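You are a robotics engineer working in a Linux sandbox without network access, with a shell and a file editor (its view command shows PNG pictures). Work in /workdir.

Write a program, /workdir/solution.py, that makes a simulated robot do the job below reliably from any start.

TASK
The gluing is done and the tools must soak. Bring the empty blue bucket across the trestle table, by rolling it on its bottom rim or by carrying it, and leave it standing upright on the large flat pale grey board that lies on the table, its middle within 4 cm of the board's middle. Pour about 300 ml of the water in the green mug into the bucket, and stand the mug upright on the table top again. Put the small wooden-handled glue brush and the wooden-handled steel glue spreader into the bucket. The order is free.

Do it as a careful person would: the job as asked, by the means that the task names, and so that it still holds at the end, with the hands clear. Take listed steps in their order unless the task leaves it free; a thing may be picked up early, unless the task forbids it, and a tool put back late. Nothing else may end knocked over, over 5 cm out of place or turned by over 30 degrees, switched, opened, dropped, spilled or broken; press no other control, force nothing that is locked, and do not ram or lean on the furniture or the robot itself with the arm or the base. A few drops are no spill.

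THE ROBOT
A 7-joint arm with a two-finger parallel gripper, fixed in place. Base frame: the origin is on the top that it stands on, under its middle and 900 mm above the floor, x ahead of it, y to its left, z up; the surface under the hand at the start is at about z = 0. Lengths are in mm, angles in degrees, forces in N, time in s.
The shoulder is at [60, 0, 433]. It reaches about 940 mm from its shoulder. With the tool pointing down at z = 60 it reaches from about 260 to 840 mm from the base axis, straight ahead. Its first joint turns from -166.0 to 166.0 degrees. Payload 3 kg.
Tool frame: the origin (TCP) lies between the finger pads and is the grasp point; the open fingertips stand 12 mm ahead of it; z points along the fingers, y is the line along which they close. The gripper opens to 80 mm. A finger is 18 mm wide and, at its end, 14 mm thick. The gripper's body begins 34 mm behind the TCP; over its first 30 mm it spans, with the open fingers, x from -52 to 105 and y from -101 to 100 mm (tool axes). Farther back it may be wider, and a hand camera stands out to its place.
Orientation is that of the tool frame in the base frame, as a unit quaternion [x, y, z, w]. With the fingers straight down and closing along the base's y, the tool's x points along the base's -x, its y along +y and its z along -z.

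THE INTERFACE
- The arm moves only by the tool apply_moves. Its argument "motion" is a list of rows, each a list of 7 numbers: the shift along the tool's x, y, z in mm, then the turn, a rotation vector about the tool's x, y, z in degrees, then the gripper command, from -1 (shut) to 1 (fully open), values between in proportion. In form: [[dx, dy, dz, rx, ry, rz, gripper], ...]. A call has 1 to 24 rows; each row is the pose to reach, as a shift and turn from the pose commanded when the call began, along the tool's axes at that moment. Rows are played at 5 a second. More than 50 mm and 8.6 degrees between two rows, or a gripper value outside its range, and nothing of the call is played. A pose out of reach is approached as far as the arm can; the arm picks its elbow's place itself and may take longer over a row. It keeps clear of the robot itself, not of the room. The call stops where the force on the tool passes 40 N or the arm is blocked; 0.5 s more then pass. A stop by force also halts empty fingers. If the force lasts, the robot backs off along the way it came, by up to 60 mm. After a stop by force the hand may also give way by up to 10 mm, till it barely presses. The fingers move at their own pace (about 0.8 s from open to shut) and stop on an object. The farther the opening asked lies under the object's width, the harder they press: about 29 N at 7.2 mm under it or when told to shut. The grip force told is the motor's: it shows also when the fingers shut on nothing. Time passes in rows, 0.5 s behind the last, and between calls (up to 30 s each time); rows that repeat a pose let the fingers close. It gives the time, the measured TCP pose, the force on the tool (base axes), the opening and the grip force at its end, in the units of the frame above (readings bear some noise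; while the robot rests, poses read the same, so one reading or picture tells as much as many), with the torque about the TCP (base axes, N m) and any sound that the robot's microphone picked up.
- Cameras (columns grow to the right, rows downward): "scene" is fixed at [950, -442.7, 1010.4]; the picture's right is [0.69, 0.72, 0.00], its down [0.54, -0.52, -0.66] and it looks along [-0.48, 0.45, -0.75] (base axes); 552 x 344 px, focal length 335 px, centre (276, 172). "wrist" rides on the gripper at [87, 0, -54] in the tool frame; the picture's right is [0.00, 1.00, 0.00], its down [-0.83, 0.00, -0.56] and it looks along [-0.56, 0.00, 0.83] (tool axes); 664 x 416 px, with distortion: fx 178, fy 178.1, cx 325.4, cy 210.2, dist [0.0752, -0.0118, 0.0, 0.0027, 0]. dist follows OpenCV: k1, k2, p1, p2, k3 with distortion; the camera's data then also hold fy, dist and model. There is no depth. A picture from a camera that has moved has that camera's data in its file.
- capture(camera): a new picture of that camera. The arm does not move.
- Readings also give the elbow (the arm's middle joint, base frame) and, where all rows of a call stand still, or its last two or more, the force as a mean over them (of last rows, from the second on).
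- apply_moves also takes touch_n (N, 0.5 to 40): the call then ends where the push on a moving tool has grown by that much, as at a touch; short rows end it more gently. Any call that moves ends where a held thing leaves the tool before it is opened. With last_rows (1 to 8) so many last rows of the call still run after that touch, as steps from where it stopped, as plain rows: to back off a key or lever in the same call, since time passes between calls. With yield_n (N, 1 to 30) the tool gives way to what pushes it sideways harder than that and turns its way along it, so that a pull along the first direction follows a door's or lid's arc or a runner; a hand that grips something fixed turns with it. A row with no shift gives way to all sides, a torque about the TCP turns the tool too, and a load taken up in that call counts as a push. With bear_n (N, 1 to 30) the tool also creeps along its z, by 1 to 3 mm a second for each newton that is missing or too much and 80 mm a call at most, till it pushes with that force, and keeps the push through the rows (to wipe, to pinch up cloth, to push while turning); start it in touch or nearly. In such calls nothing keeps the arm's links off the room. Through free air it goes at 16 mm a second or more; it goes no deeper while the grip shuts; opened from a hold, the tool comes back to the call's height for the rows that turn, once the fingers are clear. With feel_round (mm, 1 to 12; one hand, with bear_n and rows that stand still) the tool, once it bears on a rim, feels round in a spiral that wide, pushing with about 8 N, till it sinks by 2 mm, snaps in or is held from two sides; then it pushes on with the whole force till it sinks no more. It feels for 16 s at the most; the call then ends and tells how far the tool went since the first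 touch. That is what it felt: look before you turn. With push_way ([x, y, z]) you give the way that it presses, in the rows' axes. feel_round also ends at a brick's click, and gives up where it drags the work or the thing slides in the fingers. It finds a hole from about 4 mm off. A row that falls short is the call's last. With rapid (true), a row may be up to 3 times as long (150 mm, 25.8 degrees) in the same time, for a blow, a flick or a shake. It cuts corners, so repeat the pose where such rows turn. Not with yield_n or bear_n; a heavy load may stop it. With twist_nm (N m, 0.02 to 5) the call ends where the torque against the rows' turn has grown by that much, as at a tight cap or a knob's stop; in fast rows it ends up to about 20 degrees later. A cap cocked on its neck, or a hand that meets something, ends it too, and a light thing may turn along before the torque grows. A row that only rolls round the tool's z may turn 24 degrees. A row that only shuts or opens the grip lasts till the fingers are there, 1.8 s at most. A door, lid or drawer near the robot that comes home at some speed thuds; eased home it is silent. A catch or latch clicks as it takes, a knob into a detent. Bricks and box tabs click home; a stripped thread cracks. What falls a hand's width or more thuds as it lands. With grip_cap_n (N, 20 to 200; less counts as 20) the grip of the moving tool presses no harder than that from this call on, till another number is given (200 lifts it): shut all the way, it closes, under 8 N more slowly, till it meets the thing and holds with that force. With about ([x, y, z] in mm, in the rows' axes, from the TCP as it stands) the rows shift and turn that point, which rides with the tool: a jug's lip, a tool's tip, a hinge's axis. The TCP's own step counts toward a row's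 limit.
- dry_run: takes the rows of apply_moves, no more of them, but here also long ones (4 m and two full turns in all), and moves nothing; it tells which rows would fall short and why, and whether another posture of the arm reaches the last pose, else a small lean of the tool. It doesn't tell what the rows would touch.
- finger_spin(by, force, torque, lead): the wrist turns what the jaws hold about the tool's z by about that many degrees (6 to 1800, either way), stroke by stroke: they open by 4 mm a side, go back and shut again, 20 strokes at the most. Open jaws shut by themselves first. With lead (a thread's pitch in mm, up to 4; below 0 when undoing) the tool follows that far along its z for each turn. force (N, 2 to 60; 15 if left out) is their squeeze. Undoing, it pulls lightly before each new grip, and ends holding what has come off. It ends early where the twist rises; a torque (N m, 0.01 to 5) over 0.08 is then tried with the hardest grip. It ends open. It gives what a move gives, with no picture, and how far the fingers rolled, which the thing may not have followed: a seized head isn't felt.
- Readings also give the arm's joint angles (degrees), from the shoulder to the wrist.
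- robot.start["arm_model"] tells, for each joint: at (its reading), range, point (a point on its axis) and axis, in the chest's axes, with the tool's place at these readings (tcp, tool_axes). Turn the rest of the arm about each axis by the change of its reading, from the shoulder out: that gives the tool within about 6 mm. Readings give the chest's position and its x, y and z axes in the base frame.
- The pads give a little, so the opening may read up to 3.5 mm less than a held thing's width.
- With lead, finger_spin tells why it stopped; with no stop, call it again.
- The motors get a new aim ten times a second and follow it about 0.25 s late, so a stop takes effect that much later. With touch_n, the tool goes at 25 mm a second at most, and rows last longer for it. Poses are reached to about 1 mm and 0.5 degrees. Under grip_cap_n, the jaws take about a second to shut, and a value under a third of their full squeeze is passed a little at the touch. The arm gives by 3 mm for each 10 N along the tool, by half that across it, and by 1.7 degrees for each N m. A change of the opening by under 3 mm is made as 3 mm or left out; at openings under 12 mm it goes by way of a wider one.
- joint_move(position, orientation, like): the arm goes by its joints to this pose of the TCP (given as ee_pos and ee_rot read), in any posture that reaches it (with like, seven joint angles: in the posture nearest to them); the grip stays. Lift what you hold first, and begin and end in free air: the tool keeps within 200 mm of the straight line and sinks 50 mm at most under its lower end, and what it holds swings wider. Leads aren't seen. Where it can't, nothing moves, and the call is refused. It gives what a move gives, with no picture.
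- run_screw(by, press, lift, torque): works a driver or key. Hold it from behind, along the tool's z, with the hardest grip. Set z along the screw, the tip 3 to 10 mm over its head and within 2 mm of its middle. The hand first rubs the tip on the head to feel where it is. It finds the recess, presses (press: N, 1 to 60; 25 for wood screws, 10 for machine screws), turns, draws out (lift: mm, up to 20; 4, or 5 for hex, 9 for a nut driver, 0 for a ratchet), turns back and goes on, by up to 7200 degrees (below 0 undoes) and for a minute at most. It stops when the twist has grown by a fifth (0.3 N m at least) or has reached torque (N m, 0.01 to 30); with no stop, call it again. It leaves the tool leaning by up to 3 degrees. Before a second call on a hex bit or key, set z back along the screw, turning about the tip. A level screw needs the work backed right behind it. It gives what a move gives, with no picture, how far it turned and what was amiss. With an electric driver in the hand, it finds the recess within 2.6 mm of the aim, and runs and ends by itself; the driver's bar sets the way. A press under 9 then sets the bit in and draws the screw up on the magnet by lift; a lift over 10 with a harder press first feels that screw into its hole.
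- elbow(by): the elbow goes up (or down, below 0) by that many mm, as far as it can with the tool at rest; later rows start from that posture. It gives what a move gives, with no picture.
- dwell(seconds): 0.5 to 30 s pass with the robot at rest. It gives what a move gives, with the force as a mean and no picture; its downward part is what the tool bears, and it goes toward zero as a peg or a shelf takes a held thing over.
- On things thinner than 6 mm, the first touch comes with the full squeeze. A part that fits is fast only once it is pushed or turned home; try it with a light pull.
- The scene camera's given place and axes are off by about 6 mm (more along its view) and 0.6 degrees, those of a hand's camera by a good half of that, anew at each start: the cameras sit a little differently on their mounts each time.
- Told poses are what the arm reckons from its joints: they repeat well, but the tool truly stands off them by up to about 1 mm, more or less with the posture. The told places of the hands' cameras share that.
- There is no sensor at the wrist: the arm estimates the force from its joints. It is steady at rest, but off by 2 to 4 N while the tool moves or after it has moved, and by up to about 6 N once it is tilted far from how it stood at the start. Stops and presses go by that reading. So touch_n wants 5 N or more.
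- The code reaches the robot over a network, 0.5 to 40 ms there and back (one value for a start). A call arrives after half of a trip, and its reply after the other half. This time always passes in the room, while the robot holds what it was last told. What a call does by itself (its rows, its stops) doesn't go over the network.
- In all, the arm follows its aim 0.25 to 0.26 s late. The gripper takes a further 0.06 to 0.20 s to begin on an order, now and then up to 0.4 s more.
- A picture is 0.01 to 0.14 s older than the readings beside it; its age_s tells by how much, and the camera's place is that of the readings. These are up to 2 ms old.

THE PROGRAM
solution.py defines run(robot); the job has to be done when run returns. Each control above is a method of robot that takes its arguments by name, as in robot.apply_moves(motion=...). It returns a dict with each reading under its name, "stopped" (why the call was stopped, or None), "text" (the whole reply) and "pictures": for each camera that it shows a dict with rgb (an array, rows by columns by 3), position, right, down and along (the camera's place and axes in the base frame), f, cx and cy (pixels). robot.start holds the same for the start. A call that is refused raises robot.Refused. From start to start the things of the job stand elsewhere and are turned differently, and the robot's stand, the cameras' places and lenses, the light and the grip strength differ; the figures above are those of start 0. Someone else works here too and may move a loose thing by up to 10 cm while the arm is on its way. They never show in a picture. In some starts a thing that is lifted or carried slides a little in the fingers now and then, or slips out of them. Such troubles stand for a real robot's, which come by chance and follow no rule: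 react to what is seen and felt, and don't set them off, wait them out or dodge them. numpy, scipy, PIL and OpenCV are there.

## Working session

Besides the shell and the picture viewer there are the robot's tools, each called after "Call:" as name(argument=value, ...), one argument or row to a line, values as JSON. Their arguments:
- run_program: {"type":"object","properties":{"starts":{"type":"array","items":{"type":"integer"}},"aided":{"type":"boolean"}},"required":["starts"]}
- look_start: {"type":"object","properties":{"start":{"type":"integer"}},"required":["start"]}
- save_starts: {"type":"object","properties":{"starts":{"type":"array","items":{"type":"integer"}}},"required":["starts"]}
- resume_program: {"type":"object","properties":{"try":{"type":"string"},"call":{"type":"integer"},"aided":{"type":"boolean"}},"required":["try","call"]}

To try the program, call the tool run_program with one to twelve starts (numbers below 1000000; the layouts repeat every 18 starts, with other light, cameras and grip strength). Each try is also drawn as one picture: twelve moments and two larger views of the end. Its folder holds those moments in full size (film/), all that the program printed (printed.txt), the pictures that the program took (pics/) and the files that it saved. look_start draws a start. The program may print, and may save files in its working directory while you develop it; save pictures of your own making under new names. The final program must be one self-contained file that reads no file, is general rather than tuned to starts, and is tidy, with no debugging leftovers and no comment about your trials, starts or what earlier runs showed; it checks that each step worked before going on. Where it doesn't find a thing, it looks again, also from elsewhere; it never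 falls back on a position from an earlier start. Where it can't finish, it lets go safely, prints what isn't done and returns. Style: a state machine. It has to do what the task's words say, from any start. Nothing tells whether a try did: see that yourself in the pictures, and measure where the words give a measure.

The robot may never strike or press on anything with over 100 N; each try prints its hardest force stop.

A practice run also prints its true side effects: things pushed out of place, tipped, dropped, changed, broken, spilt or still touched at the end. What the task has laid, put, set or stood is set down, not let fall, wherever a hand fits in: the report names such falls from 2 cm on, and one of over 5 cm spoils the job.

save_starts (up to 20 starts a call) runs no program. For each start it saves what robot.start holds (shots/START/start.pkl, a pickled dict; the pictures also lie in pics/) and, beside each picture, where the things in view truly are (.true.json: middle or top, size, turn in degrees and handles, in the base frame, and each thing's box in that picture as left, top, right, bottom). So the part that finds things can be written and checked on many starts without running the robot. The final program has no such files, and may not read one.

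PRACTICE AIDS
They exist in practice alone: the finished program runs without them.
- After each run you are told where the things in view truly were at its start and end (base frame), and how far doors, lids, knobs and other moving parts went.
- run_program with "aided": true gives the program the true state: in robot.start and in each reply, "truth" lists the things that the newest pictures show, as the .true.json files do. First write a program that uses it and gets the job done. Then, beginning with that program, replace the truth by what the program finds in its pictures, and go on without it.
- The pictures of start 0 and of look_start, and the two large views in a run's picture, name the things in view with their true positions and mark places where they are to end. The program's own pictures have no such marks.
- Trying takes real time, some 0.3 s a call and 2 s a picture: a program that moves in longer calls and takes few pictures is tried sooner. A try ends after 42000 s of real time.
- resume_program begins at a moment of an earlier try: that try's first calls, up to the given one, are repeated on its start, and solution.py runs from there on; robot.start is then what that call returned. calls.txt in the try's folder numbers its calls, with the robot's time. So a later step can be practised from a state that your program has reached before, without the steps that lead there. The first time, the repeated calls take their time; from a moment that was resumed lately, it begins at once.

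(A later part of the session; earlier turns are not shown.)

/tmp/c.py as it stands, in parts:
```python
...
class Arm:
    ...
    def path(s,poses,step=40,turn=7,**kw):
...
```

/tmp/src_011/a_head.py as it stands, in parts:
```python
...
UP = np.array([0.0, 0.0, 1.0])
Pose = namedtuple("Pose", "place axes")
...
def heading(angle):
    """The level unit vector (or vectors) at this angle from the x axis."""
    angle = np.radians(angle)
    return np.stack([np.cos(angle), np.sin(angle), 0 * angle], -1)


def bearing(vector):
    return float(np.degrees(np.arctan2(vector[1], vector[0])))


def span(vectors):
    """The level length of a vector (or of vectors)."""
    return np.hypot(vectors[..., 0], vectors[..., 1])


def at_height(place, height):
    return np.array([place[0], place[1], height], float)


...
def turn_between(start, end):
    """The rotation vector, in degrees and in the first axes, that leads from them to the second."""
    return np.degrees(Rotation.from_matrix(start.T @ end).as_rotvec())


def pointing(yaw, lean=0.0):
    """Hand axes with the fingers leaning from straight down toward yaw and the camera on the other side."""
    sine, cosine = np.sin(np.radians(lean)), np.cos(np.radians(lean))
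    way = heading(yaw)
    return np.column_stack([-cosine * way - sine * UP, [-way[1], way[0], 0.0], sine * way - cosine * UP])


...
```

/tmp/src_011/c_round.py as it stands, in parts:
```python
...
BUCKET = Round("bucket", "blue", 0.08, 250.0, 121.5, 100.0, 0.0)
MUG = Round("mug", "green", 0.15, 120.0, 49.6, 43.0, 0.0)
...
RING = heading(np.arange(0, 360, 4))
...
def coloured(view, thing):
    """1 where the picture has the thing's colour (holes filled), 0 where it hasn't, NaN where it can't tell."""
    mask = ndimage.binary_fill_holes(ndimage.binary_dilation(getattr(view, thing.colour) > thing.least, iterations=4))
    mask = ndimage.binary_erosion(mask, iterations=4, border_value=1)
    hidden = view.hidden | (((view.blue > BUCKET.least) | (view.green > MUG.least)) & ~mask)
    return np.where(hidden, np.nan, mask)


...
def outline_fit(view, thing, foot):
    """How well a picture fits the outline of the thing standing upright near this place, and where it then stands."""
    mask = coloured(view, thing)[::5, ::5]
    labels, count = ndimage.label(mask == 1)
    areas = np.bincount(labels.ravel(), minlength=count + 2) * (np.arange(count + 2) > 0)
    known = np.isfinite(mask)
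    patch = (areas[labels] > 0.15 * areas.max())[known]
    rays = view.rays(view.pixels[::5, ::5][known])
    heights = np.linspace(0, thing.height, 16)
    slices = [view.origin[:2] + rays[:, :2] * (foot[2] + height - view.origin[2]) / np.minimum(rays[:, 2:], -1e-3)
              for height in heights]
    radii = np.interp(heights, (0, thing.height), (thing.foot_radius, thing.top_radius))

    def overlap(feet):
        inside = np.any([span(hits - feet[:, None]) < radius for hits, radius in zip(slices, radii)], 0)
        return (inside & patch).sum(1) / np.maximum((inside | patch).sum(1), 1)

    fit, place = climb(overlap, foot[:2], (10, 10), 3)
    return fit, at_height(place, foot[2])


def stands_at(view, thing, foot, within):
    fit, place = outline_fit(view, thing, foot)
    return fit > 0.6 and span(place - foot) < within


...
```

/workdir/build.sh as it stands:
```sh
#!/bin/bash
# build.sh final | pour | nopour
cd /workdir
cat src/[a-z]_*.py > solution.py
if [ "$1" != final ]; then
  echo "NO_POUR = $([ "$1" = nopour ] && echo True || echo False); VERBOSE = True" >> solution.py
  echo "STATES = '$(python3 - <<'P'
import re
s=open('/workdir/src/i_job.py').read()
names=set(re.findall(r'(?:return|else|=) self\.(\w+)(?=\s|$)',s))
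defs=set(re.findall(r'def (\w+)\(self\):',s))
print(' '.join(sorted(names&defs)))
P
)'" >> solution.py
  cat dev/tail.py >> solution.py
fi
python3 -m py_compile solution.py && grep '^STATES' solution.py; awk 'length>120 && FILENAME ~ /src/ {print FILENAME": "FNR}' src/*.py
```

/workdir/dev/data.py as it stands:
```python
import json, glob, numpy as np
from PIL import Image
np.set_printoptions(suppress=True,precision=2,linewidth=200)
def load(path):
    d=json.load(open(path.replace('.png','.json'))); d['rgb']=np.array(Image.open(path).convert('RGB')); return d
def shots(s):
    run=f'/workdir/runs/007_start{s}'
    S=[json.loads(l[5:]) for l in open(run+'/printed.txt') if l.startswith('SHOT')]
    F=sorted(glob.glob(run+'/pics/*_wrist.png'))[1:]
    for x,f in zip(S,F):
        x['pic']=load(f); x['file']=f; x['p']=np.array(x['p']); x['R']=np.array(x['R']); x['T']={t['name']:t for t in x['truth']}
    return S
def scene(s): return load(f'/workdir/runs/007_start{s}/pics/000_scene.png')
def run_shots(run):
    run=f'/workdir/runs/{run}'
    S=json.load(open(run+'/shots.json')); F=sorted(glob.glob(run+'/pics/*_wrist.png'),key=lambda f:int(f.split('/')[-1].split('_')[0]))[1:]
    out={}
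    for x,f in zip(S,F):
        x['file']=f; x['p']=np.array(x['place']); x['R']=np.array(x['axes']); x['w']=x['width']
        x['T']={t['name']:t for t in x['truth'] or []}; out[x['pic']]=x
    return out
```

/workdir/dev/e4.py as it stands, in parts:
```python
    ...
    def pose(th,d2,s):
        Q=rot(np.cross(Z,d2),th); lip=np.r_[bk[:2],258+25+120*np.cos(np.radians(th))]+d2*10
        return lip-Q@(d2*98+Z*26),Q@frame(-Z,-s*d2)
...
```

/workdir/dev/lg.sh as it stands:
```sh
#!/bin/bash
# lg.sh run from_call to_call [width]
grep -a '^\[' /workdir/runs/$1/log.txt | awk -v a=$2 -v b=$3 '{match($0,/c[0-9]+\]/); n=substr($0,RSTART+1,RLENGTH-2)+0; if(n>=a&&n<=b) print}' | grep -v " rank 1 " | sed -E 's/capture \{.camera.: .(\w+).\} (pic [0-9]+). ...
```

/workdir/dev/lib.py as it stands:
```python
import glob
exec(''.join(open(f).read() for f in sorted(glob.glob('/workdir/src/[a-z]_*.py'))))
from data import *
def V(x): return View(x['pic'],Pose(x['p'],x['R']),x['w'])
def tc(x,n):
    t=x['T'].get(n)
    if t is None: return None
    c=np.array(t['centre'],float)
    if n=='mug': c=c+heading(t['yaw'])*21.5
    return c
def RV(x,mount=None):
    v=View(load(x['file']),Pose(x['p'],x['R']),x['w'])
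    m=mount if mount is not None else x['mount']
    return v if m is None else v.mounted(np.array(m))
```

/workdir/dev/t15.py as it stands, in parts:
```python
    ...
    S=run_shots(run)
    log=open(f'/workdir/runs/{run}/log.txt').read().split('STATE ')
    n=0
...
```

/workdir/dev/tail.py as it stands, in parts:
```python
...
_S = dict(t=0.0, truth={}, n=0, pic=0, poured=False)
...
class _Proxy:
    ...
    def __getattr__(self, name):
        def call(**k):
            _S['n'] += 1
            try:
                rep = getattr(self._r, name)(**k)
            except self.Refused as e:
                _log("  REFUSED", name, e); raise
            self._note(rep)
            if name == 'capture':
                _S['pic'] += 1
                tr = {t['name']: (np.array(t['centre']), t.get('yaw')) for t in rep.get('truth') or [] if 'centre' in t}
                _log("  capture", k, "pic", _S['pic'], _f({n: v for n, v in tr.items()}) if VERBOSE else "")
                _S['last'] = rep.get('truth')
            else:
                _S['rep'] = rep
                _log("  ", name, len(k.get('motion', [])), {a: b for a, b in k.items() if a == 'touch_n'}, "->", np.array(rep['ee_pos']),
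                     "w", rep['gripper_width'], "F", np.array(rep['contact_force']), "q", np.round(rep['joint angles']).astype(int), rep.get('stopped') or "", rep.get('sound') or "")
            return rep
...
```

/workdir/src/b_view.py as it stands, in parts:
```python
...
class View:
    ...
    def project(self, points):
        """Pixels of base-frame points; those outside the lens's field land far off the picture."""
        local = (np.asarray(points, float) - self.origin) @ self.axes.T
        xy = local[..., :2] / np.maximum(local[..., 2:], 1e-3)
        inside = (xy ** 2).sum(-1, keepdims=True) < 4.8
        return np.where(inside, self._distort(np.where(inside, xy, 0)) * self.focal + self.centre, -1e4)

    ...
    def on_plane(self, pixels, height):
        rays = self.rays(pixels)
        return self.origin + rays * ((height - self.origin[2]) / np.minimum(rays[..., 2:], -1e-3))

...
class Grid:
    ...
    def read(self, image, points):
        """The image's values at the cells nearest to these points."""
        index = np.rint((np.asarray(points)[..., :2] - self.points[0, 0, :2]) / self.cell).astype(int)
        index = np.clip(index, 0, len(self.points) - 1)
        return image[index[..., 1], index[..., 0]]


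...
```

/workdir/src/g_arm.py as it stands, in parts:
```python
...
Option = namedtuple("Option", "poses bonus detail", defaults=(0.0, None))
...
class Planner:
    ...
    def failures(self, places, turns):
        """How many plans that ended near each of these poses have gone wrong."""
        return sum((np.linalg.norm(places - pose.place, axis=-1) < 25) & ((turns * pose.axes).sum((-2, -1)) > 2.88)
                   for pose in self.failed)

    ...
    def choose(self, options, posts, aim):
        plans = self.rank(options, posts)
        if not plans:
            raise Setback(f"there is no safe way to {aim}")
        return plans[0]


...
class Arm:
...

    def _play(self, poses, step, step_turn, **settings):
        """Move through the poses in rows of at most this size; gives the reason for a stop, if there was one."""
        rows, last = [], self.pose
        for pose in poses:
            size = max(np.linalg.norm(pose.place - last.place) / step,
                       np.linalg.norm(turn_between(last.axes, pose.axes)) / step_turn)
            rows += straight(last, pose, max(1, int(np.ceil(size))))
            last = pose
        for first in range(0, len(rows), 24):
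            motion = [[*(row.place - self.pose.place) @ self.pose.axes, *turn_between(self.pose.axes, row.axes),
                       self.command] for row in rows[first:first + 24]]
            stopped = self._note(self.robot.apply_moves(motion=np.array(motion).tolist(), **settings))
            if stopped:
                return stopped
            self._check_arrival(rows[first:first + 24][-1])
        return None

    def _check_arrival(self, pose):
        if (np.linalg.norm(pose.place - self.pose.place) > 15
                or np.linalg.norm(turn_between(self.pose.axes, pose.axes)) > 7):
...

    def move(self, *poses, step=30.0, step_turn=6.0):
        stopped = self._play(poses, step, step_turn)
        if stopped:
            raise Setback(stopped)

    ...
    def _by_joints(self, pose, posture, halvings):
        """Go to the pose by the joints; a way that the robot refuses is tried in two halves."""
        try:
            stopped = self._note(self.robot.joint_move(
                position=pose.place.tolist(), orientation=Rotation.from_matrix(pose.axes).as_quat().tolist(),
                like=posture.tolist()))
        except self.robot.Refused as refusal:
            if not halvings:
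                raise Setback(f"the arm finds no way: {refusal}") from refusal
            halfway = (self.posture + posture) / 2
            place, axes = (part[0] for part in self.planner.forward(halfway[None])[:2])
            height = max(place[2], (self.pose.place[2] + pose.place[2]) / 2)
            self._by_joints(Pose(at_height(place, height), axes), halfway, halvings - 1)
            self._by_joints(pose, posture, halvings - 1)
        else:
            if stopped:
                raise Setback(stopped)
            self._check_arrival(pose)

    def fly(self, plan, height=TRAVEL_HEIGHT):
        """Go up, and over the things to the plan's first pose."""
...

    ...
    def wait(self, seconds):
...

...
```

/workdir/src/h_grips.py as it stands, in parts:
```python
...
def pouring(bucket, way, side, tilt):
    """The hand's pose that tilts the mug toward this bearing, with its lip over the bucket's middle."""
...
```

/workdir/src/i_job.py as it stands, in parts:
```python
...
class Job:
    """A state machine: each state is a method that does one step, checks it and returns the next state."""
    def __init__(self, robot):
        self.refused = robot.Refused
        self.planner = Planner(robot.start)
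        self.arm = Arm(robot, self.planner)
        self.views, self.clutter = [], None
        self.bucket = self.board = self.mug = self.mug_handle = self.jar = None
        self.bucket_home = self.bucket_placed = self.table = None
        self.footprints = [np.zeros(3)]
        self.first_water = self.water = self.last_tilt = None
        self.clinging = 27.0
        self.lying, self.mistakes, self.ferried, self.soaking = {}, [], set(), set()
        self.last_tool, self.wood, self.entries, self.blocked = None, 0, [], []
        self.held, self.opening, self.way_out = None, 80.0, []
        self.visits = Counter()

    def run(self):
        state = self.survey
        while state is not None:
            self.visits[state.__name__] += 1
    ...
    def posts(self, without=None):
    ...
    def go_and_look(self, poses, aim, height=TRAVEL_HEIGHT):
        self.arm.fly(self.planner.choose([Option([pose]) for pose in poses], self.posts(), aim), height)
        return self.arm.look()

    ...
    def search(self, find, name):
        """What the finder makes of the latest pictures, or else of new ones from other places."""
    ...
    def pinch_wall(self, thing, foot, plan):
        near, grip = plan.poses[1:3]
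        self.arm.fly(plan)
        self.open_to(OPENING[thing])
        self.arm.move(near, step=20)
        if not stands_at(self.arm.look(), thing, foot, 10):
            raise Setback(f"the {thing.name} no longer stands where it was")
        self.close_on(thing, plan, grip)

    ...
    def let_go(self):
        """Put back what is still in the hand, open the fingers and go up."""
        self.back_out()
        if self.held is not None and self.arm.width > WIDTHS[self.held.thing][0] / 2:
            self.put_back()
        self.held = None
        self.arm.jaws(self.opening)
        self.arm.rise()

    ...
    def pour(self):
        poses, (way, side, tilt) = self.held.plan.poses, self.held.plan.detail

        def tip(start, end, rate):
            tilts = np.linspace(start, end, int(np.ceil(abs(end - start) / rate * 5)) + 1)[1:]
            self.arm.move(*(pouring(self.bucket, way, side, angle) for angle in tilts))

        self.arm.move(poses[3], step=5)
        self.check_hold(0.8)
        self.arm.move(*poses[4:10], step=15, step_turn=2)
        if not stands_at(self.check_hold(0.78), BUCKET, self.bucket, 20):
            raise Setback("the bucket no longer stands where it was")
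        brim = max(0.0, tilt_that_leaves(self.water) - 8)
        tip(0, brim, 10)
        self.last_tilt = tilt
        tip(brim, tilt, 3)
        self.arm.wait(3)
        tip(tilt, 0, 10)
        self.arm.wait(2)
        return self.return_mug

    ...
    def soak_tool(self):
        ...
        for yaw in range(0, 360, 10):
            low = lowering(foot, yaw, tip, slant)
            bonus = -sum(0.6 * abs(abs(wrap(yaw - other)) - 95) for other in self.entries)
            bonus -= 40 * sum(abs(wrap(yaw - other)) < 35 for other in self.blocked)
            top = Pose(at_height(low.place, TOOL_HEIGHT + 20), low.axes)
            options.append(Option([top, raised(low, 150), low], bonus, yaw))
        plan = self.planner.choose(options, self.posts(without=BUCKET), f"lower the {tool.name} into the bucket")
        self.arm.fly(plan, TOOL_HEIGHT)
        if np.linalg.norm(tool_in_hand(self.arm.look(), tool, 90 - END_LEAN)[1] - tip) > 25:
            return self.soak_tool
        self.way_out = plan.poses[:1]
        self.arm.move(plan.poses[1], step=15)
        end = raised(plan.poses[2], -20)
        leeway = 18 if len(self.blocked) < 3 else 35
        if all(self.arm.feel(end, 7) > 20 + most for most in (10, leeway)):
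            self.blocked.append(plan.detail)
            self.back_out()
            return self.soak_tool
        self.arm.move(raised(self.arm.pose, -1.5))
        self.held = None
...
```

```bash
cd /workdir && python3 - <<'E'
p='/workdir/src/i_job.py'
s=open(p).read()
old='''[1] - tip) > 25:
            return self.soak_tool
'''
new='''[1] - tip) > 25:
            self.planner.failed.append(plan.poses[-1])
            return self.soak_tool
'''
assert old in s
open(p,'w').write(s.replace(old,new))
E
./build.sh pour; cd dev; python3 t22.py | cut -c1-130 | tail -6; cat > t36.py <<'E'
# the beside look for buckets far to the left
from lib import *
import pickle
class R:
    class Refused(Exception): pass
    start=pickle.load(open('/workdir/shots/1/start.pkl','rb'))
j=Job(R())
for b in ([47,400],[-20,395],[-60,450],[150,480]):
    j.bucket=foot=at_height(b,8)
    beside=[Pose(foot+heading(y+s)*230+UP*510,pointing(y,-8)) for y,s in product(range(0,360,30),(90,-90))]
    for n in range(2):
        p=j.planner.choose([Option([q]) for q in beside],j.posts(),'x'); print(b,p.poses[0].place.round(),round(bearing(p.poses[0].place)),p.posture.round()); j.planner.failed+=p.poses[-1:]
print(j.planner.failures(*p.poses[0]))
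E
python3 t36.py
```

```text
STATES = 'carry_bucket ferry_tool finish give_up grip_bucket grip_mug grip_tool inspect_board inspect_bucket inspect_mug locate_tools pour recover return_mug soak_tool survey'
12 mug r 320 handle -36 [('bucket', 135, 544), ('mug', 169, 366)] 0.9s
13 mug r 345 handle -83 [('bucket', 131, 546), ('mug', 165, 389)] 0.9s
14 mug r 489 handle -100 [('bucket', 141, 509), ('mug', 152, 519)] 0.9s
15 mug r 502 handle -154 [('bucket', 136, 545), ('mug', 151, 507)] 0.9s
16 mug r 429 handle 32 [('bucket', 126, 550), ('mug', 150, 466)] 0.9s
17 mug r 524 handle -173 [('bucket', 138, 551), ('mug', 156, 513)] 0.9s
[47, 400] [277. 400. 518.] 55 [ 56. -14.   6. 120.  -2.  81. -27.]
[47, 400] [246. 285. 518.] 49 [ 50. -35.   6. 137.   3.  85.  -6.]
[-20, 395] [210. 395. 518.] 62 [ 63. -20.   7. 125.  -1.  82. -21.]
[-20, 395] [179. 280. 518.] 57 [  64.  -53.    3.  152.    2.   73. -175.]
[-60, 450] [170. 450. 518.] 69 [ 69. -13.   7. 118.  -0.  82. -14.]
[-60, 450] [139. 335. 518.] 67 [  72.  -45.    4.  147.    1.   70. -165.]
[150, 480] [349. 365. 518.] 46 [ 47. -12.   5. 118.  -0.  82.  -9.]
[150, 480] [ 35. 281. 518.] 83 [ 87. -49.   9. 147.   0.  86. -58.]
1
```

```bash
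cd /workdir && python3 - <<'E'
p='/workdir/src/i_job.py'
s=open(p).read()
old='''        self.arm.fly(self.planner.choose([Option([pose]) for pose in poses], self.posts(), aim), height)
'''
new='''        options = [Option([pose], -0.03 * abs(span(pose.place) - 520)) for pose in poses]
        self.arm.fly(self.planner.choose(options, self.posts(), aim), height)
'''
assert old in s
open(p,'w').write(s.replace(old,new))
E
./build.sh pour
```

```text
STATES = 'carry_bucket ferry_tool finish give_up grip_bucket grip_mug grip_tool inspect_board inspect_bucket inspect_mug locate_tools pour recover return_mug soak_tool survey'
```

Call:
run_program(
  starts=[37,40,43,44,46,47,50,15,52,53,36,39],
  aided=true,
)

```text
start 37: the simulator could not run this start; take another

start 40: the simulator could not run this start; take another

start 43: the program ran to its end; ended at 625 s after 279 calls; force stops 0; side effects: none; picture: runs/013_start43/film.png
truly, at the start (base frame, mm): washing bucket middle [509.0, -168.0, 125.0], turned 45.0 degrees; board offcut middle [61.0, 388.0, 4.0], turned 118.0 degrees; mug middle [388.0, 81.0, 60.0], turned -22.0 degrees; trestle table top [324.0, 22.0, 0.0], turned -127.0 degrees; glue brush middle [796.0, 14.0, 8.0], turned 151.0 degrees; glue spreader middle [614.0, 217.0, 9.0], turned -35.0 degrees
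truly, at the end (base frame, mm): washing bucket middle [54.0, 396.0, 133.0], turned 137.0 degrees; board offcut middle [61.0, 388.0, 4.0], turned 118.0 degrees; mug middle [389.0, 92.0, 60.0], turned -31.0 degrees; trestle table top [324.0, 22.0, 0.0], turned -127.0 degrees; glue brush middle [54.0, 328.0, 109.0], turned -89.0 degrees; glue spreader middle [51.0, 395.0, 56.0], turned -177.0 degrees; washing bucket handle middle [122.0, 469.0, 101.0], turned to 131.6 degrees (shut -132.0, open 132.0)
truly, parts that move: washing bucket handle turns from -132 (shut) to 132 (open) degrees: 131.6 at the start, 131.6 to 131.6 on the way, 131.6 at the end
Setback in pour: the controller broke the call off; the robot may have moved
Setback in recover: the arm fell short of its aim
Setback in pour: the bucket no longer stands where it was
Done: the bucket is 8 mm from the board's middle and holds about 345 ml and both tools.

start 44: the simulator could not run this start; take another

start 46: the simulator could not run this start; take another

start 47: the simulator could not run this start; take another

start 50: the simulator could not run this start; take another

start 15: the simulator could not run this start; take another

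start 52: the simulator could not run this start; take another

start 53: the simulator could not run this start; take another

start 36: the simulator could not run this start; take another

start 39: the simulator could not run this start; take another
```

```bash
cd /workdir; ls runs | tail -4; grep -a -n "REFUSED\|SETBACK\|water_in\|STATE \(pour\|recover\|return\)" runs/013_start43/log.txt | cut -c1-170; free -m | head -2; df -h /workdir | tail -1; ps aux --sort=-%mem | head -4 | cut -c1-150
```

```text
013_start47
013_start50
013_start52
013_start53
111:[ 110.3 c54]   water_in_mug  => 421.16 (0.0s)
123:[ 125.1 c62] STATE pour
135:[ 152.1 c71]   REFUSED apply_moves the controller broke the call off; the robot may have moved
137:[ 152.1 c71] STATE recover
139:[ 162.5 c72] SETBACK recover the arm fell short of its aim
140:[ 162.5 c72] STATE recover
184:[ 217.4 c96]   water_in_mug  => 258.77 (0.0s)
196:[ 231.9 c104] STATE pour
208:[ 258.5 c112] SETBACK pour the bucket no longer stands where it was
209:[ 258.5 c112] STATE recover
254:[ 322.4 c137]   water_in_mug  => 258.77 (0.0s)
266:[ 338.6 c145] STATE pour
284:[ 386.4 c159] STATE return_mug
302:[ 416.6 c171]   water_in_mug  => 76.37 (0.0s)
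               total        used        free      shared  buff/cache   available
Mem:            3984         292        3776          13          79        3692
/dev/vda        252G  2.9G   79G   4% /
USER       PID %CPU %MEM    VSZ   RSS TTY      STAT START   TIME COMMAND
root         1  0.2  0.3  65488 13660 ?        S<Ll 00:33   2:28 /process_api --firecracker-init --addr 0.0.0.0:2024 --max-ws-buffer-size 32768 --bloc
agent      449  0.0  0.1   6068  5028 ?        Ss   00:34   0:00 bash /dev/fd/3
```

```bash
cd /workdir && dev/lg.sh 013_start43 62 80 175 | grep -v "find_\|rank"; echo ...; dev/lg.sh 013_start43 100 120 175 | grep -v "find_\|rank"; sed -n '68,74p' runs/013_start43/calls.txt; for s in 37 40 44 15 39; do echo $s $(ls runs/013_start$s | tr '\n' ' ') $(tail -1 runs/013_start$s/log.txt 2>/dev/null | cut -c1-100); done
```

```text
[ 125.1 c62] wrist pic 23
[ 125.1 c62] STATE pour
[ 128.4 c63] mv 13 -> [441.5 108. 156.2] w 3.8 F [-0.3 1.2 -6.1] q [ 14 13 2 154 -8 17 68] 
[ 128.4 c64] wrist pic 24
[ 128.4 c64] likeness mug true [388.0, 87.0, 123.0] yaw -27.0 tilt 0 => 0.99 (0.0s)
[ 133.9 c65] mv 24 -> [411.8 191.6 422.1] w 3.8 F [ 0.6 -0.7 -5.6] q [ 20 -24 9 144 2 63 61] 
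[ 139.3 c66] mv 24 -> [183.7 427.7 421.7] w 3.8 F [ 0.9 0.2 -6.4] q [ 41 -18 32 136 9 63 60] 
[ 142.4 c67] mv 13 -> [ 14.2 475. 421.6] w 3.8 F [ 0.3 0. -4.6] q [ 50 -14 44 130 9 63 62] 
[ 142.4 c68] wrist pic 25
[ 142.4 c68] likeness mug true [18.0, 418.0, 387.0] yaw 46.0 tilt 0 => 0.95 (0.0s)
[ 142.4 c68] outline_fit bucket => (0.97, [ 53.4 398.1 8. ]) (0.1s)
[ 146.8 c69] mv 18 -> [ 15.9 472.3 414.8] w 3.8 F [-1.4 1.7 -5. ] q [ 68 -23 28 151 48 28 31] 
[ 152.1 c70] mv 24 -> [ 19.2 463.6 416.9] w 3.8 F [-0.9 1.8 -4.2] q [ 80 -24 18 154 80 20 1] 
[ 152.1 c71] REFUSED mv the controller broke the call off; the robot may have moved
[ 152.1 c71] STATE recover
[ 162.5 c72] mv 24 -> [ 28.5 449.5 418.4] w 3.8 F [ 0.2 -0.6 -2.4] q [ 56 -26 35 145 26 48 47] 
[ 162.5 c72] SETBACK recover the arm fell short of its aim
[ 162.5 c72] STATE recover
[ 167.8 c73] mv 24 -> [210.7 400.3 421.8] w 3.8 F [ 0.2 1.3 -3.2] q [ 38 -21 30 139 10 64 58] 
[ 173.2 c74] mv 24 -> [409.5 198.3 422.3] w 3.8 F [-0.2 1.4 -3.1] q [ 19 -24 11 143 2 63 60] 
[ 175.5 c75] mv 8 -> [441.5 107.1 421.6] w 3.8 F [-0.7 1.7 -4.5] q [ 12 -24 5 144 0 63 60] 
[ 179.7 c76] mv 18 -> [441.4 107.4 158.7] w 3.8 F [ 0.1 1.9 -2.8] q [ 10 12 4 154 -9 17 68] 
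[ 185.0 c77] mv 24 {'touch_n': 9} -> [442.5 107.8 94.2] w 3.8 F [ 1.7 0.2 -2. ] q [ 14 26 0 150 -12 8 71] TOUCH row 24
[ 186.6 c78] mv 3 -> [442.5 107.8 94.1] w 35.8 F [1.3 1. 0.9] q [ 14 26 0 150 -12 8 71] 
[ 188.1 c79] mv 5 -> [441.5 107.4 164. ] w 35.8 F [ 0. 0.4 -0.1] q [ 12 11 3 154 -9 17 68] 
[ 189.2 c80] mv 3 -> [441.7 107.5 163.9] w 35.8 F [0. 0.4 0. ] q [ 12 12 3 154 -9 17 68] 
...
[ 226.6 c100] mv 14 -> [419.7 122.8 155.6] w 35.5 F [-1.6 1.6 0.4] q [ 14 12 3 157 -16 14 48] 
[ 226.6 c101] wrist pic 33
[ 226.6 c101] outline_fit mug => (0.84, [410.1 75.4 0. ]) (0.1s)
[ 229.9 c102] mv 13 {'touch_n': 8} -> [420.8 123.2 94.4] w 35.5 F [0. 0. 0.] q [ 19 25 -3 153 -21 4 52] 
[ 231.9 c103] mv 5 -> [420.8 123.1 94.3] w 2.9 F [ 0.7 -0.2 0.7] q [ 19 25 -3 153 -21 4 52] 
[ 231.9 c104] wrist pic 34
[ 231.9 c104] STATE pour
[ 235.1 c105] mv 13 -> [420.4 123.9 155.9] w 2.9 F [ 1.1 -0.8 -2.3] q [ 13 12 4 157 -15 14 47] 
[ 235.1 c106] wrist pic 35
[ 235.1 c106] likeness mug true [387.0, 91.0, 122.0] yaw -30.0 tilt 0 => 0.99 (0.0s)
[ 240.6 c107] mv 24 -> [397.5 156.8 421.8] w 2.9 F [ 0.9 0.9 -4. ] q [ 18 -30 8 149 0 62 28] 
[ 245.9 c108] mv 24 -> [294.7 264.1 422.7] w 2.9 F [ 0.9 -0.5 -3.1] q [ 38 -35 11 153 3 62 3] 
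[ 251.2 c109] mv 24 -> [169.5 323.7 421.4] w 2.9 F [ 0. 0.8 -3.2] q [ 57 -39 15 156 7 61 -22] 
[ 256.6 c110] mv 24 -> [ 42.4 330. 422.1] w 2.9 F [-0.4 -0.3 -2.6] q [ 77 -43 16 158 10 61 -48] 
[ 258.5 c111] mv 7 -> [ 5.3 326.5 421.8] w 2.9 F [ 0. -0.3 -2.8] q [ 83 -43 17 158 10 62 -56] 
[ 258.5 c112] wrist pic 36
[ 258.5 c112] likeness mug true [47.0, 347.0, 387.0] yaw 131.0 tilt 0 => 0.96 (0.0s)
[ 258.5 c112] outline_fit bucket => (0.45, [ 53.3 398.1 8. ]) (0.1s)
[ 258.5 c112] SETBACK pour the bucket no longer stands where it was
[ 258.5 c112] STATE recover
[ 264.1 c113] mv 24 -> [126.7 333.6 421.6] w 2.9 F [ 0.4 0.6 -3.4] q [ 63 -40 16 156 8 61 -30] 
[ 269.4 c114] mv 24 -> [259. 290.7 422. ] w 2.9 F [ 0.5 1.3 -3.2] q [ 43 -36 13 153 5 62 -4] 
[ 274.7 c115] mv 24 -> [372.5 194.9 420.9] w 2.9 F [-0.7 1.4 -3.7] q [ 25 -31 8 150 1 62 21] 
[ 277.9 c116] mv 13 -> [420.5 123.8 422.4] w 2.9 F [ 0.3 0.5 -3.5] q [ 15 -28 5 147 -1 62 34] 
[ 282.0 c117] mv 18 -> [421.1 123.5 159. ] w 2.9 F [-1. 0.1 -3.2] q [ 12 11 4 157 -16 15 48] 
[ 287.4 c118] mv 24 {'touch_n': 9} -> [420.9 123.2 94.3] w 2.9 F [ 0.3 1.3 -1.7] q [ 19 25 -3 153 -23 5 53] TOUCH row 24
[ 289.0 c119] mv 3 -> [420.9 123.2 94.3] w 35.9 F [0.7 0.7 0.6] q [ 19 25 -3 153 -23 5 53] 
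[ 290.5 c120] mv 5 -> [420.3 122.8 164.5] w 35.9 F [ 0.9 0.9 -0.7] q [ 12 10 5 157 -15 15 46] 
68 142.5 s capture
69 146.8 s apply_moves
70 152.1 s apply_moves
71 162.5 s apply_moves
72 167.8 s apply_moves
73 173.2 s apply_moves
74 175.5 s apply_moves
37 log.txt pics printed.txt shots.json solution.py [ 149.7 c69] apply_moves 24 {} -> [126.6 441.7 417. ] w 3.1 F [ 1. -1.5 -3.5] q [ 38 -35 54 152
40 log.txt pics printed.txt shots.json solution.py [ 154.0 c72] apply_moves 24 {} -> [ 75.8 550.2 417.4] w 3.6 F [-0.7 -0.1 -4.8] q [ 50 -9 34 138
44 log.txt pics printed.txt shots.json solution.py [ 153.4 c72] apply_moves 24 {} -> [ 22.2 602.3 416.4] w 5.1 F [-1.2 0.5 -5.1] q [ 44 4 58 129
15 log.txt pics printed.txt shots.json solution.py [ 154.6 c71] apply_moves 24 {} -> [ 68.4 382. 417.3] w 2.9 F [ 0.4 -1.1 -3.2] q [ 67 -29 37 150
39 log.txt pics printed.txt shots.json solution.py [ 206.0 c119] apply_moves 24 {} -> [347. 231. 417.2] w 5.1 F [ 1.8 -0.2 -3.1] q [ 1 -36 54 14
```

```bash
cd /workdir && for s in 37 40 44 46 47 50 15 52 53 36 39; do echo "$s $(stat -c %y runs/013_start$s/log.txt | cut -c12-19) $(grep -a STATE runs/013_start$s/log.txt | tail -1 | cut -c1-40) | $(tail -1 runs/013_start$s/log.txt | cut -c1-60) | $(tail -c 200 runs/013_start$s/printed.txt | tr '\n' ' ')"; done; ls -l --time-style=full-iso runs/013_start43/pics/*.png | awk '{print $7,$9}' | sed -n '20,30p' | cut -c1-8,19-; grep -a ERROR runs/013_start43/log.txt | cut -c1-400
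```

```text
37 14:30:07 [ 126.6 c62] STATE pour | [ 149.7 c69]    apply_moves 24 {} -> [126.6 441.7 417. ] w 3 | 
40 14:30:57 [ 126.8 c64] STATE pour | [ 154.0 c72]    apply_moves 24 {} -> [ 75.8 550.2 417.4] w 3 | 
44 14:30:51 [ 126.8 c64] STATE pour | [ 153.4 c72]    apply_moves 24 {} -> [ 22.2 602.3 416.4] w 5 | 
46 14:30:36 [ 144.2 c86] STATE pour | [ 168.6 c94]    apply_moves 24 {} -> [144.1 355.6 417.3] w 5 | 
47 14:23:31 [ 120.8 c63] STATE pour | [ 144.5 c70]    apply_moves 24 {} -> [123.3 376.7 416.7] w 2 | 
50 14:25:04 [ 119.8 c63] STATE pour | [ 143.4 c70]    apply_moves 24 {} -> [150.5 348.4 416.4] w 5 | 
15 14:30:02 [ 129.5 c63] STATE pour | [ 154.6 c71]    apply_moves 24 {} -> [ 68.4 382.  417.3] w 2 | 
52 14:32:58 [ 126.9 c64] STATE pour | [ 151.9 c72]    apply_moves 24 {} -> [457.8 192.2 417.4] w 2 | 
53 14:27:41 [ 118.3 c62] STATE pour | [ 142.9 c70]    apply_moves 24 {} -> [117.8 342.4 417. ] w 4 | 
36 14:31:48 [ 126.3 c64] STATE pour | [ 151.6 c72]    apply_moves 24 {} -> [209.5 513.8 417.6] w 2 | 
39 14:39:19 [ 181.0 c111] STATE pour | [ 206.0 c119]    apply_moves 24 {} -> [347.  231.  417.2] w  | 
00:00:00 runs/013_start43/pics/060_wrist.png
00:00:00 runs/013_start43/pics/062_wrist.png
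00:00:00 runs/013_start43/pics/066_wrist.png
00:00:00 runs/013_start43/pics/068_wrist.png
00:00:00 runs/013_start43/pics/075_wrist.png
00:00:00 runs/013_start43/pics/078_wrist.png
00:00:00 runs/013_start43/pics/081_wrist.png
00:00:00 runs/013_start43/pics/086_wrist.png
00:00:00 runs/013_start43/pics/107_wrist.png
00:00:00 runs/013_start43/pics/109_wrist.png
00:00:00 runs/013_start43/pics/112_wrist.png
```

```bash
cd /workdir/dev && cat > t37.py <<'E'
from lib import *
from PIL import Image
S=run_shots('013_start43'); rows=[]
for k in (25,36):
    x=S[k]; v=RV(x); rgb=np.array(Image.open(x['file']).convert('RGB'))
    m=coloured(v,BUCKET); w=np.dstack([np.where(np.isnan(m),0,m*255),np.where(np.isnan(m),0,m*255),np.where(np.isnan(m),120,m*255)]).astype(np.uint8)
    foot=np.array([53.,398,8])
    for h,r in ((0,100),(250,121.5)):
        for p in v.project(foot+UP*h+RING*r):
            if 0<p[0]<663 and 0<p[1]<415: w[int(p[1])-1:int(p[1])+2,int(p[0])-1:int(p[0])+2]=(255,0,0)
    rows.append(np.hstack([rgb,w]))
Image.fromarray(np.vstack(rows)).save('/tmp/m.png')
E
python3 t37.py; grep -ah -A1 "likeness mug" ../runs/01[13]_*/log.txt | grep -a "outline_fit bucket" | sed -E 's/.*=> \(([0-9.]+).*/\1/' | sort | tr '\n' ' '
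```

```text
0.45 0.63 0.73 0.76 0.76 0.80 0.82 0.86 0.87 0.89 0.93 0.94 0.95 0.96 0.96 0.96 0.96 0.96 0.96 0.96 0.97 0.97 0.97 0.97 0.97 0.98 
```

View /tmp/m.png

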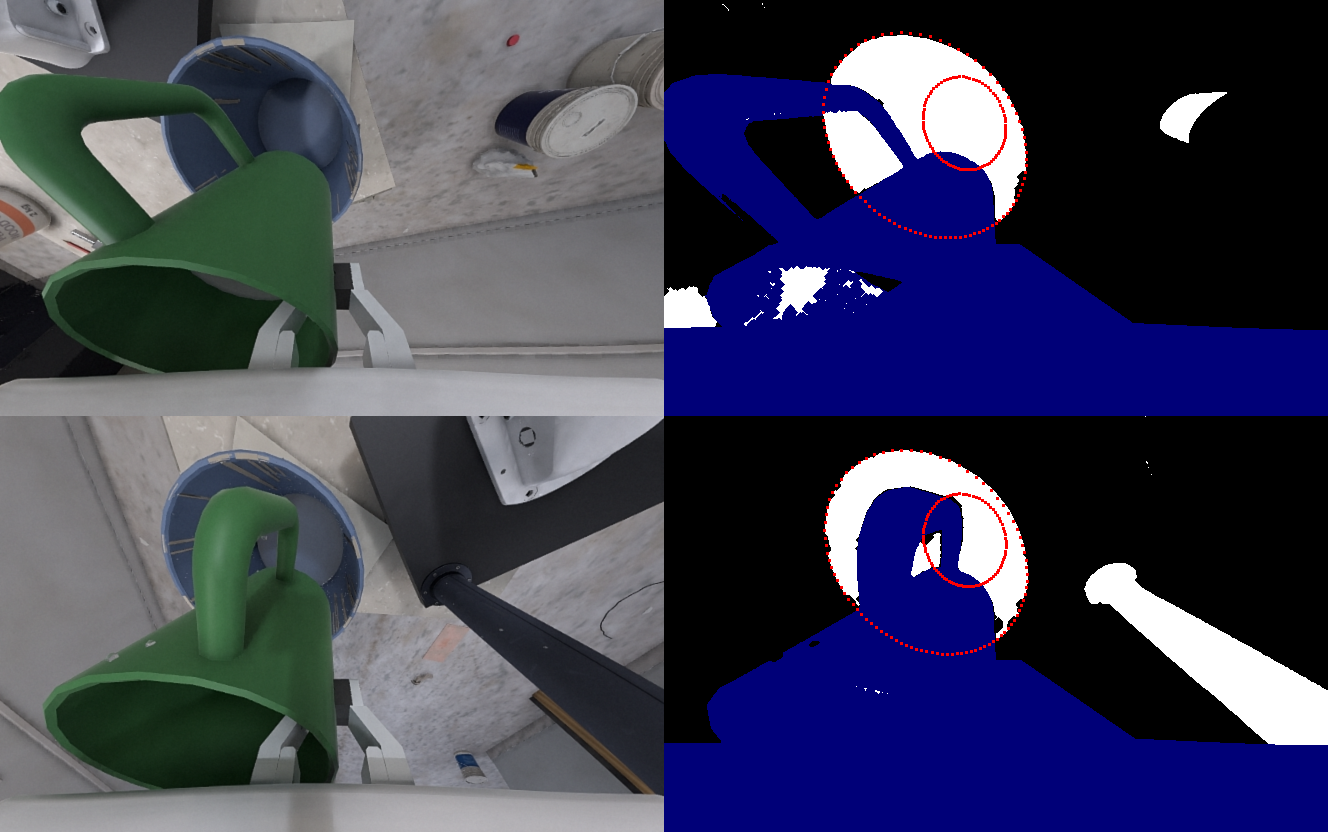

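```bash
cd /workdir && python3 - <<'E'
def sub(path, old, new):
    s=open(path).read()
    assert s.count(old)==1, (path, old, s.count(old))
    open(path,'w').write(s.replace(old,new))
f='src/c_round.py'
sub(f,'''    labels, count = ndimage.label(mask == 1)
    areas = np.bincount(labels.ravel(), minlength=count + 2) * (np.arange(count + 2) > 0)
    known = np.isfinite(mask)
    patch = (areas[labels] > 0.15 * areas.max())[known]
''','''    known = np.isfinite(mask)
    labels = ndimage.label(mask == 1)[0][known]
''')
sub(f,'''    def overlap(feet):
        inside = np.any([span(hits - feet[:, None]) < radius for hits, radius in zip(slices, radii)], 0)
        return''','''    def covered(feet, margin=0.0):
        return np.any([span(hits - feet[:, None]) < radius + margin for hits, radius in zip(slices, radii)], 0)

    patch = (labels > 0) & np.isin(labels, labels[covered(foot[None, :2])[0]]) & covered(foot[None, :2], 60)[0]

    def overlap(feet):
        inside = covered(feet)
        return''')
E
cd dev; cat > t38.py <<'E'
from lib import *
import re
x=run_shots('013_start43')[36]; v=RV(x); print('mast',v.on_plane(np.array([445.,167]),0))
for run in sorted(glob.glob('/workdir/runs/01[13]_start*')):
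    run=run.split('/')[-1]; S=run_shots(run); out=[]; last=None; n=0
    for l in open(f'/workdir/runs/{run}/log.txt',errors='ignore'):
        m=re.search(r'capture .* pic (\d+)',l)
        if m: last=int(m[1])
        m=re.search(r'outline_fit (\w+) => \(([\d.]+), \[\s*(\S+)\s+(\S+)\s+(\S+?)\s*\]',l)
        if m and last in S:
            th=BUCKET if m[1]=='bucket' else MUG; x=S[last]; t=tc(x,'washing bucket' if th is BUCKET else 'mug')
            old=np.array([float(m[k]) for k in (3,4,5)])
            if x['state']=='soak_tool':
                n+=1
                if n>2: continue
            f,p=outline_fit(RV(x),th,old+[4,-3,0])
            if f<0.85 or float(m[2])<0.8 or span(p-old)>3: out.append(f"{x['state'][:6]}{last} {m[2]}->{f:.2f} d{span(p-old):.0f} true{span(p-t) if t is not None else -1:.0f}")
    if out: print(run,' | '.join(out))
E
python3 t38.py
```

```text
mast [-224.98  138.87    0.  ]
011_start1 grip_b11 0.98->0.98 d5 true5
011_start10 pour25 0.76->0.96 d1 true1
011_start13 grip_b11 0.94->0.94 d3 true5 | soak_t81 0.75->0.96 d1 true1
011_start15 grip_m31 0.77->0.77 d1 true1 | grip_m42 0.74->0.74 d1 true1 | pour45 0.73->0.97 d2 true1
011_start4 grip_b11 0.97->0.97 d5 true6
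011_start5 grip_m28 0.77->0.77 d0 true1
011_start7 grip_b11 0.98->0.98 d4 true3 | grip_m22 0.71->0.71 d1 true2 | grip_m33 0.71->0.71 d5 true2 | grip_m44 0.71->0.71 d2 true1
011_start8 grip_m22 0.70->0.69 d5 true5
013_start36 grip_b11 0.97->0.97 d10 true7 | grip_m22 0.71->0.71 d0 true2
013_start37 grip_b11 0.98->0.98 d5 true6 | pour25 0.76->0.98 d1 true1
013_start43 grip_b11 0.98->0.98 d9 true11 | grip_m22 0.71->0.71 d1 true1 | grip_m33 0.84->0.84 d3 true1 | pour36 0.45->0.94 d1 true1
013_start44 grip_b11 0.98->0.98 d4 true4 | grip_m22 0.71->0.70 d9 true9
013_start46 grip_m34 0.96->0.97 d3 true3
013_start53 grip_b11 0.99->0.98 d7 true13 | pour25 0.63->0.93 d1 true2
```

```bash
cd /workdir/dev && cat > t37.py <<'E'
from lib import *
from PIL import Image
rows=[]
for run,k,th in (('013_start44',22,MUG),('013_start43',22,MUG),('013_start53',11,BUCKET)):
    x=run_shots(run)[k]; v=RV(x); rgb=np.array(Image.open(x['file']).convert('RGB'))
    m=coloured(v,th); w=np.dstack([np.where(np.isnan(m),0,m*255),np.where(np.isnan(m),0,m*255),np.where(np.isnan(m),120,m*255)]).astype(np.uint8)
    foot=at_height(tc(x,'mug' if th is MUG else 'washing bucket'),0)
    print(run,outline_fit(v,th,foot),foot)
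    for h,r in ((0,th.foot_radius),(th.height,th.top_radius)):
        for p in v.project(foot+UP*h+RING*r):
            if 0<p[0]<663 and 0<p[1]<415: w[int(p[1])-1:int(p[1])+2,int(p[0])-1:int(p[0])+2]=(255,0,0)
    rows.append(np.hstack([rgb,w]))
Image.fromarray(np.vstack(rows)).resize((996,936)).save('/tmp/m.png')
E
python3 t37.py
```

```text
013_start44 (np.float64(0.6977025392986699), array([291.3, 145.5,   0. ])) [298.1 147.1   0. ]
013_start43 (np.float64(0.7074122236671001), array([407.93,  72.95,   0.  ])) [407.93  72.95   0.  ]
013_start53 (np.float64(0.9842376477720521), array([ 404.6, -169.4,    0. ])) [ 405. -167.    0.]
```

View /tmp/m.png

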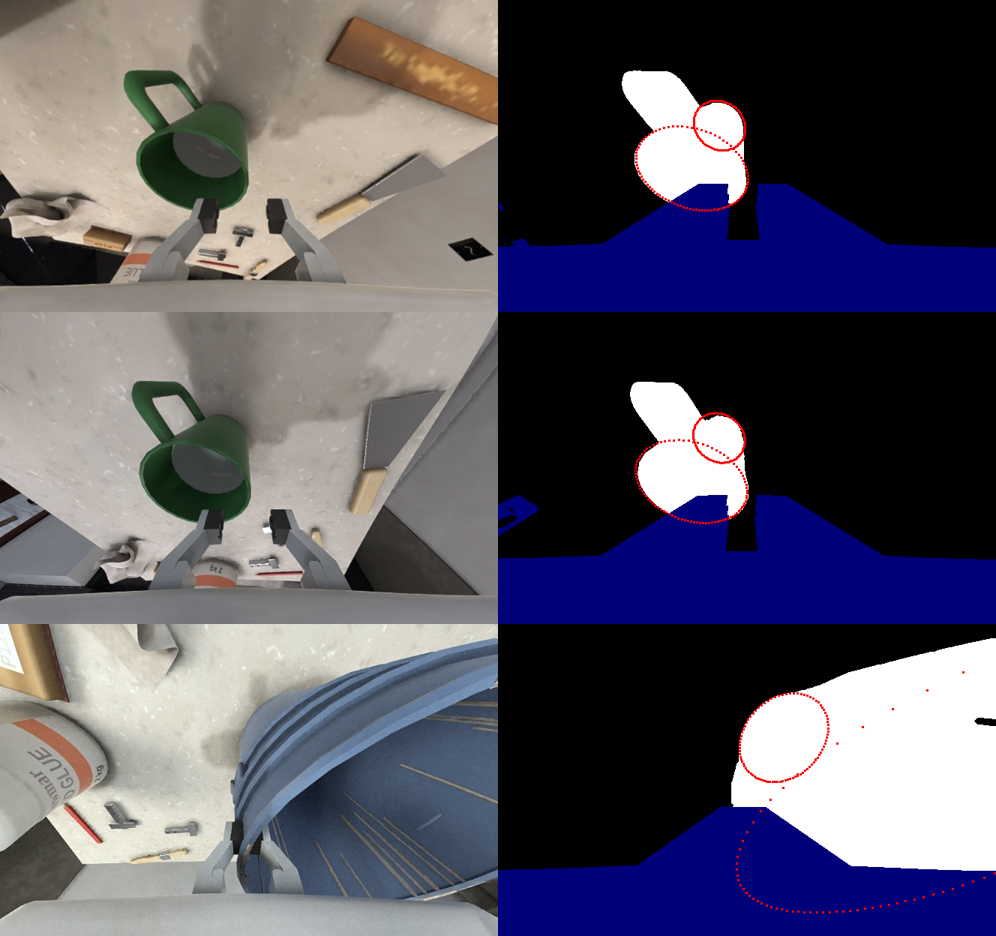

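```bash
cd /workdir && python3 - <<'E'
def sub(path, old, new):
    s=open(path).read()
    assert s.count(old)==1, (path, old, s.count(old))
    open(path,'w').write(s.replace(old,new))
sub('src/c_round.py','''        return (inside & patch).sum(1) / np.maximum((inside | patch).sum(1), 1)
''','''        return (inside & patch).sum(1) / np.maximum(inside.sum(1) + 0.5 * (patch & ~inside).sum(1), 1)
''')
f='src/g_arm.py'
sub(f,'''    def _play(self, poses, step, step_turn, **settings):
''','''    def _play(self, poses, step, step_turn, rows_per_call=24, **settings):
''')
sub(f,'''        for first in range(0, len(rows), 24):
            motion = [[*(row.place - self.pose.place) @ self.pose.axes, *turn_between(self.pose.axes, row.axes),
                       self.command] for row in rows[first:first + 24]]
''','''        for call in np.array_split(np.arange(len(rows)), -(-len(rows) // rows_per_call)) if rows else ():
            motion = [[*(rows[k].place - self.pose.place) @ self.pose.axes,
                       *turn_between(self.pose.axes, rows[k].axes), self.command] for k in call]
''')
sub(f,'''            self._check_arrival(rows[first:first + 24][-1])
''','''            self._check_arrival(rows[call[-1]])
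''')
sub(f,'''    def move(self, *poses, step=30.0, step_turn=6.0):
        stopped = self._play(poses, step, step_turn)
''','''    def move(self, *poses, step=30.0, step_turn=6.0, rows_per_call=24):
        stopped = self._play(poses, step, step_turn, rows_per_call)
''')
sub(f,'''        except self.robot.Refused as refusal:
            if not halvings:
''','''        except self.robot.Refused as refusal:
            self.wait(0.5)
            if not halvings:
''')
f='src/i_job.py'
sub(f,'''        """Put back what is still in the hand, open the fingers and go up."""
''','''        """Read the pose anew, put back what is still in the hand, open the fingers and go up."""
        self.arm.wait(0.5)
''')
sub(f,'''        def tip(start, end, rate):
            tilts = np.linspace(start, end, int(np.ceil(abs(end - start) / rate * 5)) + 1)[1:]
            self.arm.move(*(pouring(self.bucket, way, side, angle) for angle in tilts))
''','''        def tip(start, end, step, rows_per_call):
            tilts = np.linspace(start, end, int(np.ceil(abs(end - start) / step)) + 1)[1:]
            self.arm.move(*(pouring(self.bucket, way, side, angle) for angle in tilts), rows_per_call=rows_per_call)
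''')
sub(f,'''        tip(0, brim, 10)
        self.last_tilt = tilt
        tip(brim, tilt, 3)
        self.arm.wait(3)
        tip(tilt, 0, 10)
        self.arm.wait(2)
''','''        self.last_tilt = None
        tip(0, brim, 2, 24)
        tip(brim, tilt, 0.8, 5)
        for _ in range(3):
            self.arm.wait(1)
        self.last_tilt = tilt
        tip(tilt, tilt - 10, 2, 5)
        tip(tilt - 10, 0, 2, 18)
        self.arm.wait(2)
''')
E
cd dev; cat > t38.py <<'E'
from lib import *
import re
res={}
for run in sorted(glob.glob('/workdir/runs/01[13]_start*')):
    run=run.split('/')[-1]; S=run_shots(run); last=None; n=0
    for l in open(f'/workdir/runs/{run}/log.txt',errors='ignore'):
        m=re.search(r'capture .* pic (\d+)',l)
        if m: last=int(m[1])
        m=re.search(r'outline_fit (\w+) => \(([\d.]+), \[\s*(\S+)\s+(\S+)\s+(\S+?)\s*\]',l)
        if m and last in S:
            th=BUCKET if m[1]=='bucket' else MUG; x=S[last]; t=tc(x,'washing bucket' if th is BUCKET else 'mug')
            n+=x['state']=='soak_tool'
            if t is None or n>2: continue
            foot=at_height(t,float(m[5])); v=RV(x)
            f,p=outline_fit(v,th,foot+[1.5,-1,0])
            moved=[stands_at(v,th,foot+heading(a)*30,10 if x['state']!='pour' else 20) for a in (0,90,180,270)]
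            res.setdefault((x['state'],th.name,round(x['w'])<10),[]).append((f,span(p-foot),sum(moved)))
for k,a in res.items():
    a=np.array(a); print(k,len(a),'fit',np.percentile(a[:,0],[0,50]),'err',np.percentile(a[:,1],[50,90,100]),'missed moves',a[:,2].sum())
E
python3 t38.py
```

```text
('grip_bucket', 'bucket', False) 27 fit [0.96 0.98] err [4.47 5.95 8.2 ] missed moves 0.0
('grip_bucket', 'bucket', True) 27 fit [0.94 0.98] err [ 5.28  7.66 17.24] missed moves 0.0
('grip_mug', 'mug', False) 32 fit [0.82 0.95] err [2.85 4.97 5.88] missed moves 0.0
('pour', 'bucket', True) 26 fit [0.94 0.97] err [1.08 2.05 3.13] missed moves 0.0
('soak_tool', 'bucket', False) 12 fit [0.94 0.97] err [1.64 1.8  2.05] missed moves 0.0
```

```bash
cd /workdir && sed -i 's/inside.sum(1) + 0.5 \* (patch/inside.sum(1) + 1.0 * (patch/' src/c_round.py && cd dev && python3 t38.py && cd .. && python3 - <<'E'
import json,glob,numpy as np
# final bucket offset from the board's middle, and the in-hand estimate's error in the hand's axes
import sys; sys.path.insert(0,'dev')
import os; os.chdir('dev')
from lib import *
out=[]
for run in sorted(glob.glob('/workdir/runs/01[13]_start*')):
    run=run.split('/')[-1]; S=run_shots(run)
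    for k,x in S.items():
        if x['state']=='grip_bucket' and x['w']<10:
            t=at_height(tc(x,'washing bucket'),0); f,p=outline_fit(RV(x),BUCKET,t)
            d=(p-t)@x['R']; r=(t-x['p'])@x['R']; out.append((d[0],d[1]*np.sign(r[1]),r[0],abs(r[1])))
a=np.array(out); print(np.percentile(a,[0,10,50,90,100],axis=0).T)
E
```

```text
('grip_bucket', 'bucket', False) 27 fit [0.95 0.98] err [4.   5.56 8.2 ] missed moves 0.0
('grip_bucket', 'bucket', True) 27 fit [0.94 0.98] err [ 5.88  7.72 10.12] missed moves 0.0
('grip_mug', 'mug', False) 32 fit [0.7  0.92] err [2.26 3.68 4.61] missed moves 0.0
('pour', 'bucket', True) 26 fit [0.93 0.96] err [1.08 2.66 3.13] missed moves 0.0
('soak_tool', 'bucket', False) 12 fit [0.91 0.96] err [1.37 1.8  2.2 ] missed moves 0.0
[[  0.68   2.09   3.12   5.01   5.77]
 [ -8.52  -7.04  -4.06  -0.83   4.41]
 [-20.05 -17.27  -2.38  10.84  22.39]
 [ 91.2   92.19  93.89  94.94  96.73]]
```

```bash
cd /workdir && sed -i 's/np.maximum(inside.sum(1) + 1.0 \* (patch & ~inside).sum(1), 1)/np.maximum((inside | patch).sum(1), 1)/' src/c_round.py && sed -i 's/stands_at(self.arm.look(), thing, foot, 10)/stands_at(self.arm.look(), thing, foot, 12)/' src/i_job.py && grep -n "inside | patch" src/c_round.py && python3 - <<'E'
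p='/workdir/dev/tail.py'
s=open(p).read()
s=s.replace('''            _S['n'] += 1
''','''            _S['n'] += 1; _w = _time.time()
''').replace('''rep.get('sound') or "")''','''rep.get('sound') or "", f"real {_time.time() - _w:.0f}")''')
open(p,'w').write(s)
E
./build.sh pour
```

```text
114:        return (inside & patch).sum(1) / np.maximum((inside | patch).sum(1), 1)
STATES = 'carry_bucket ferry_tool finish give_up grip_bucket grip_mug grip_tool inspect_board inspect_bucket inspect_mug locate_tools pour recover return_mug soak_tool survey'
```

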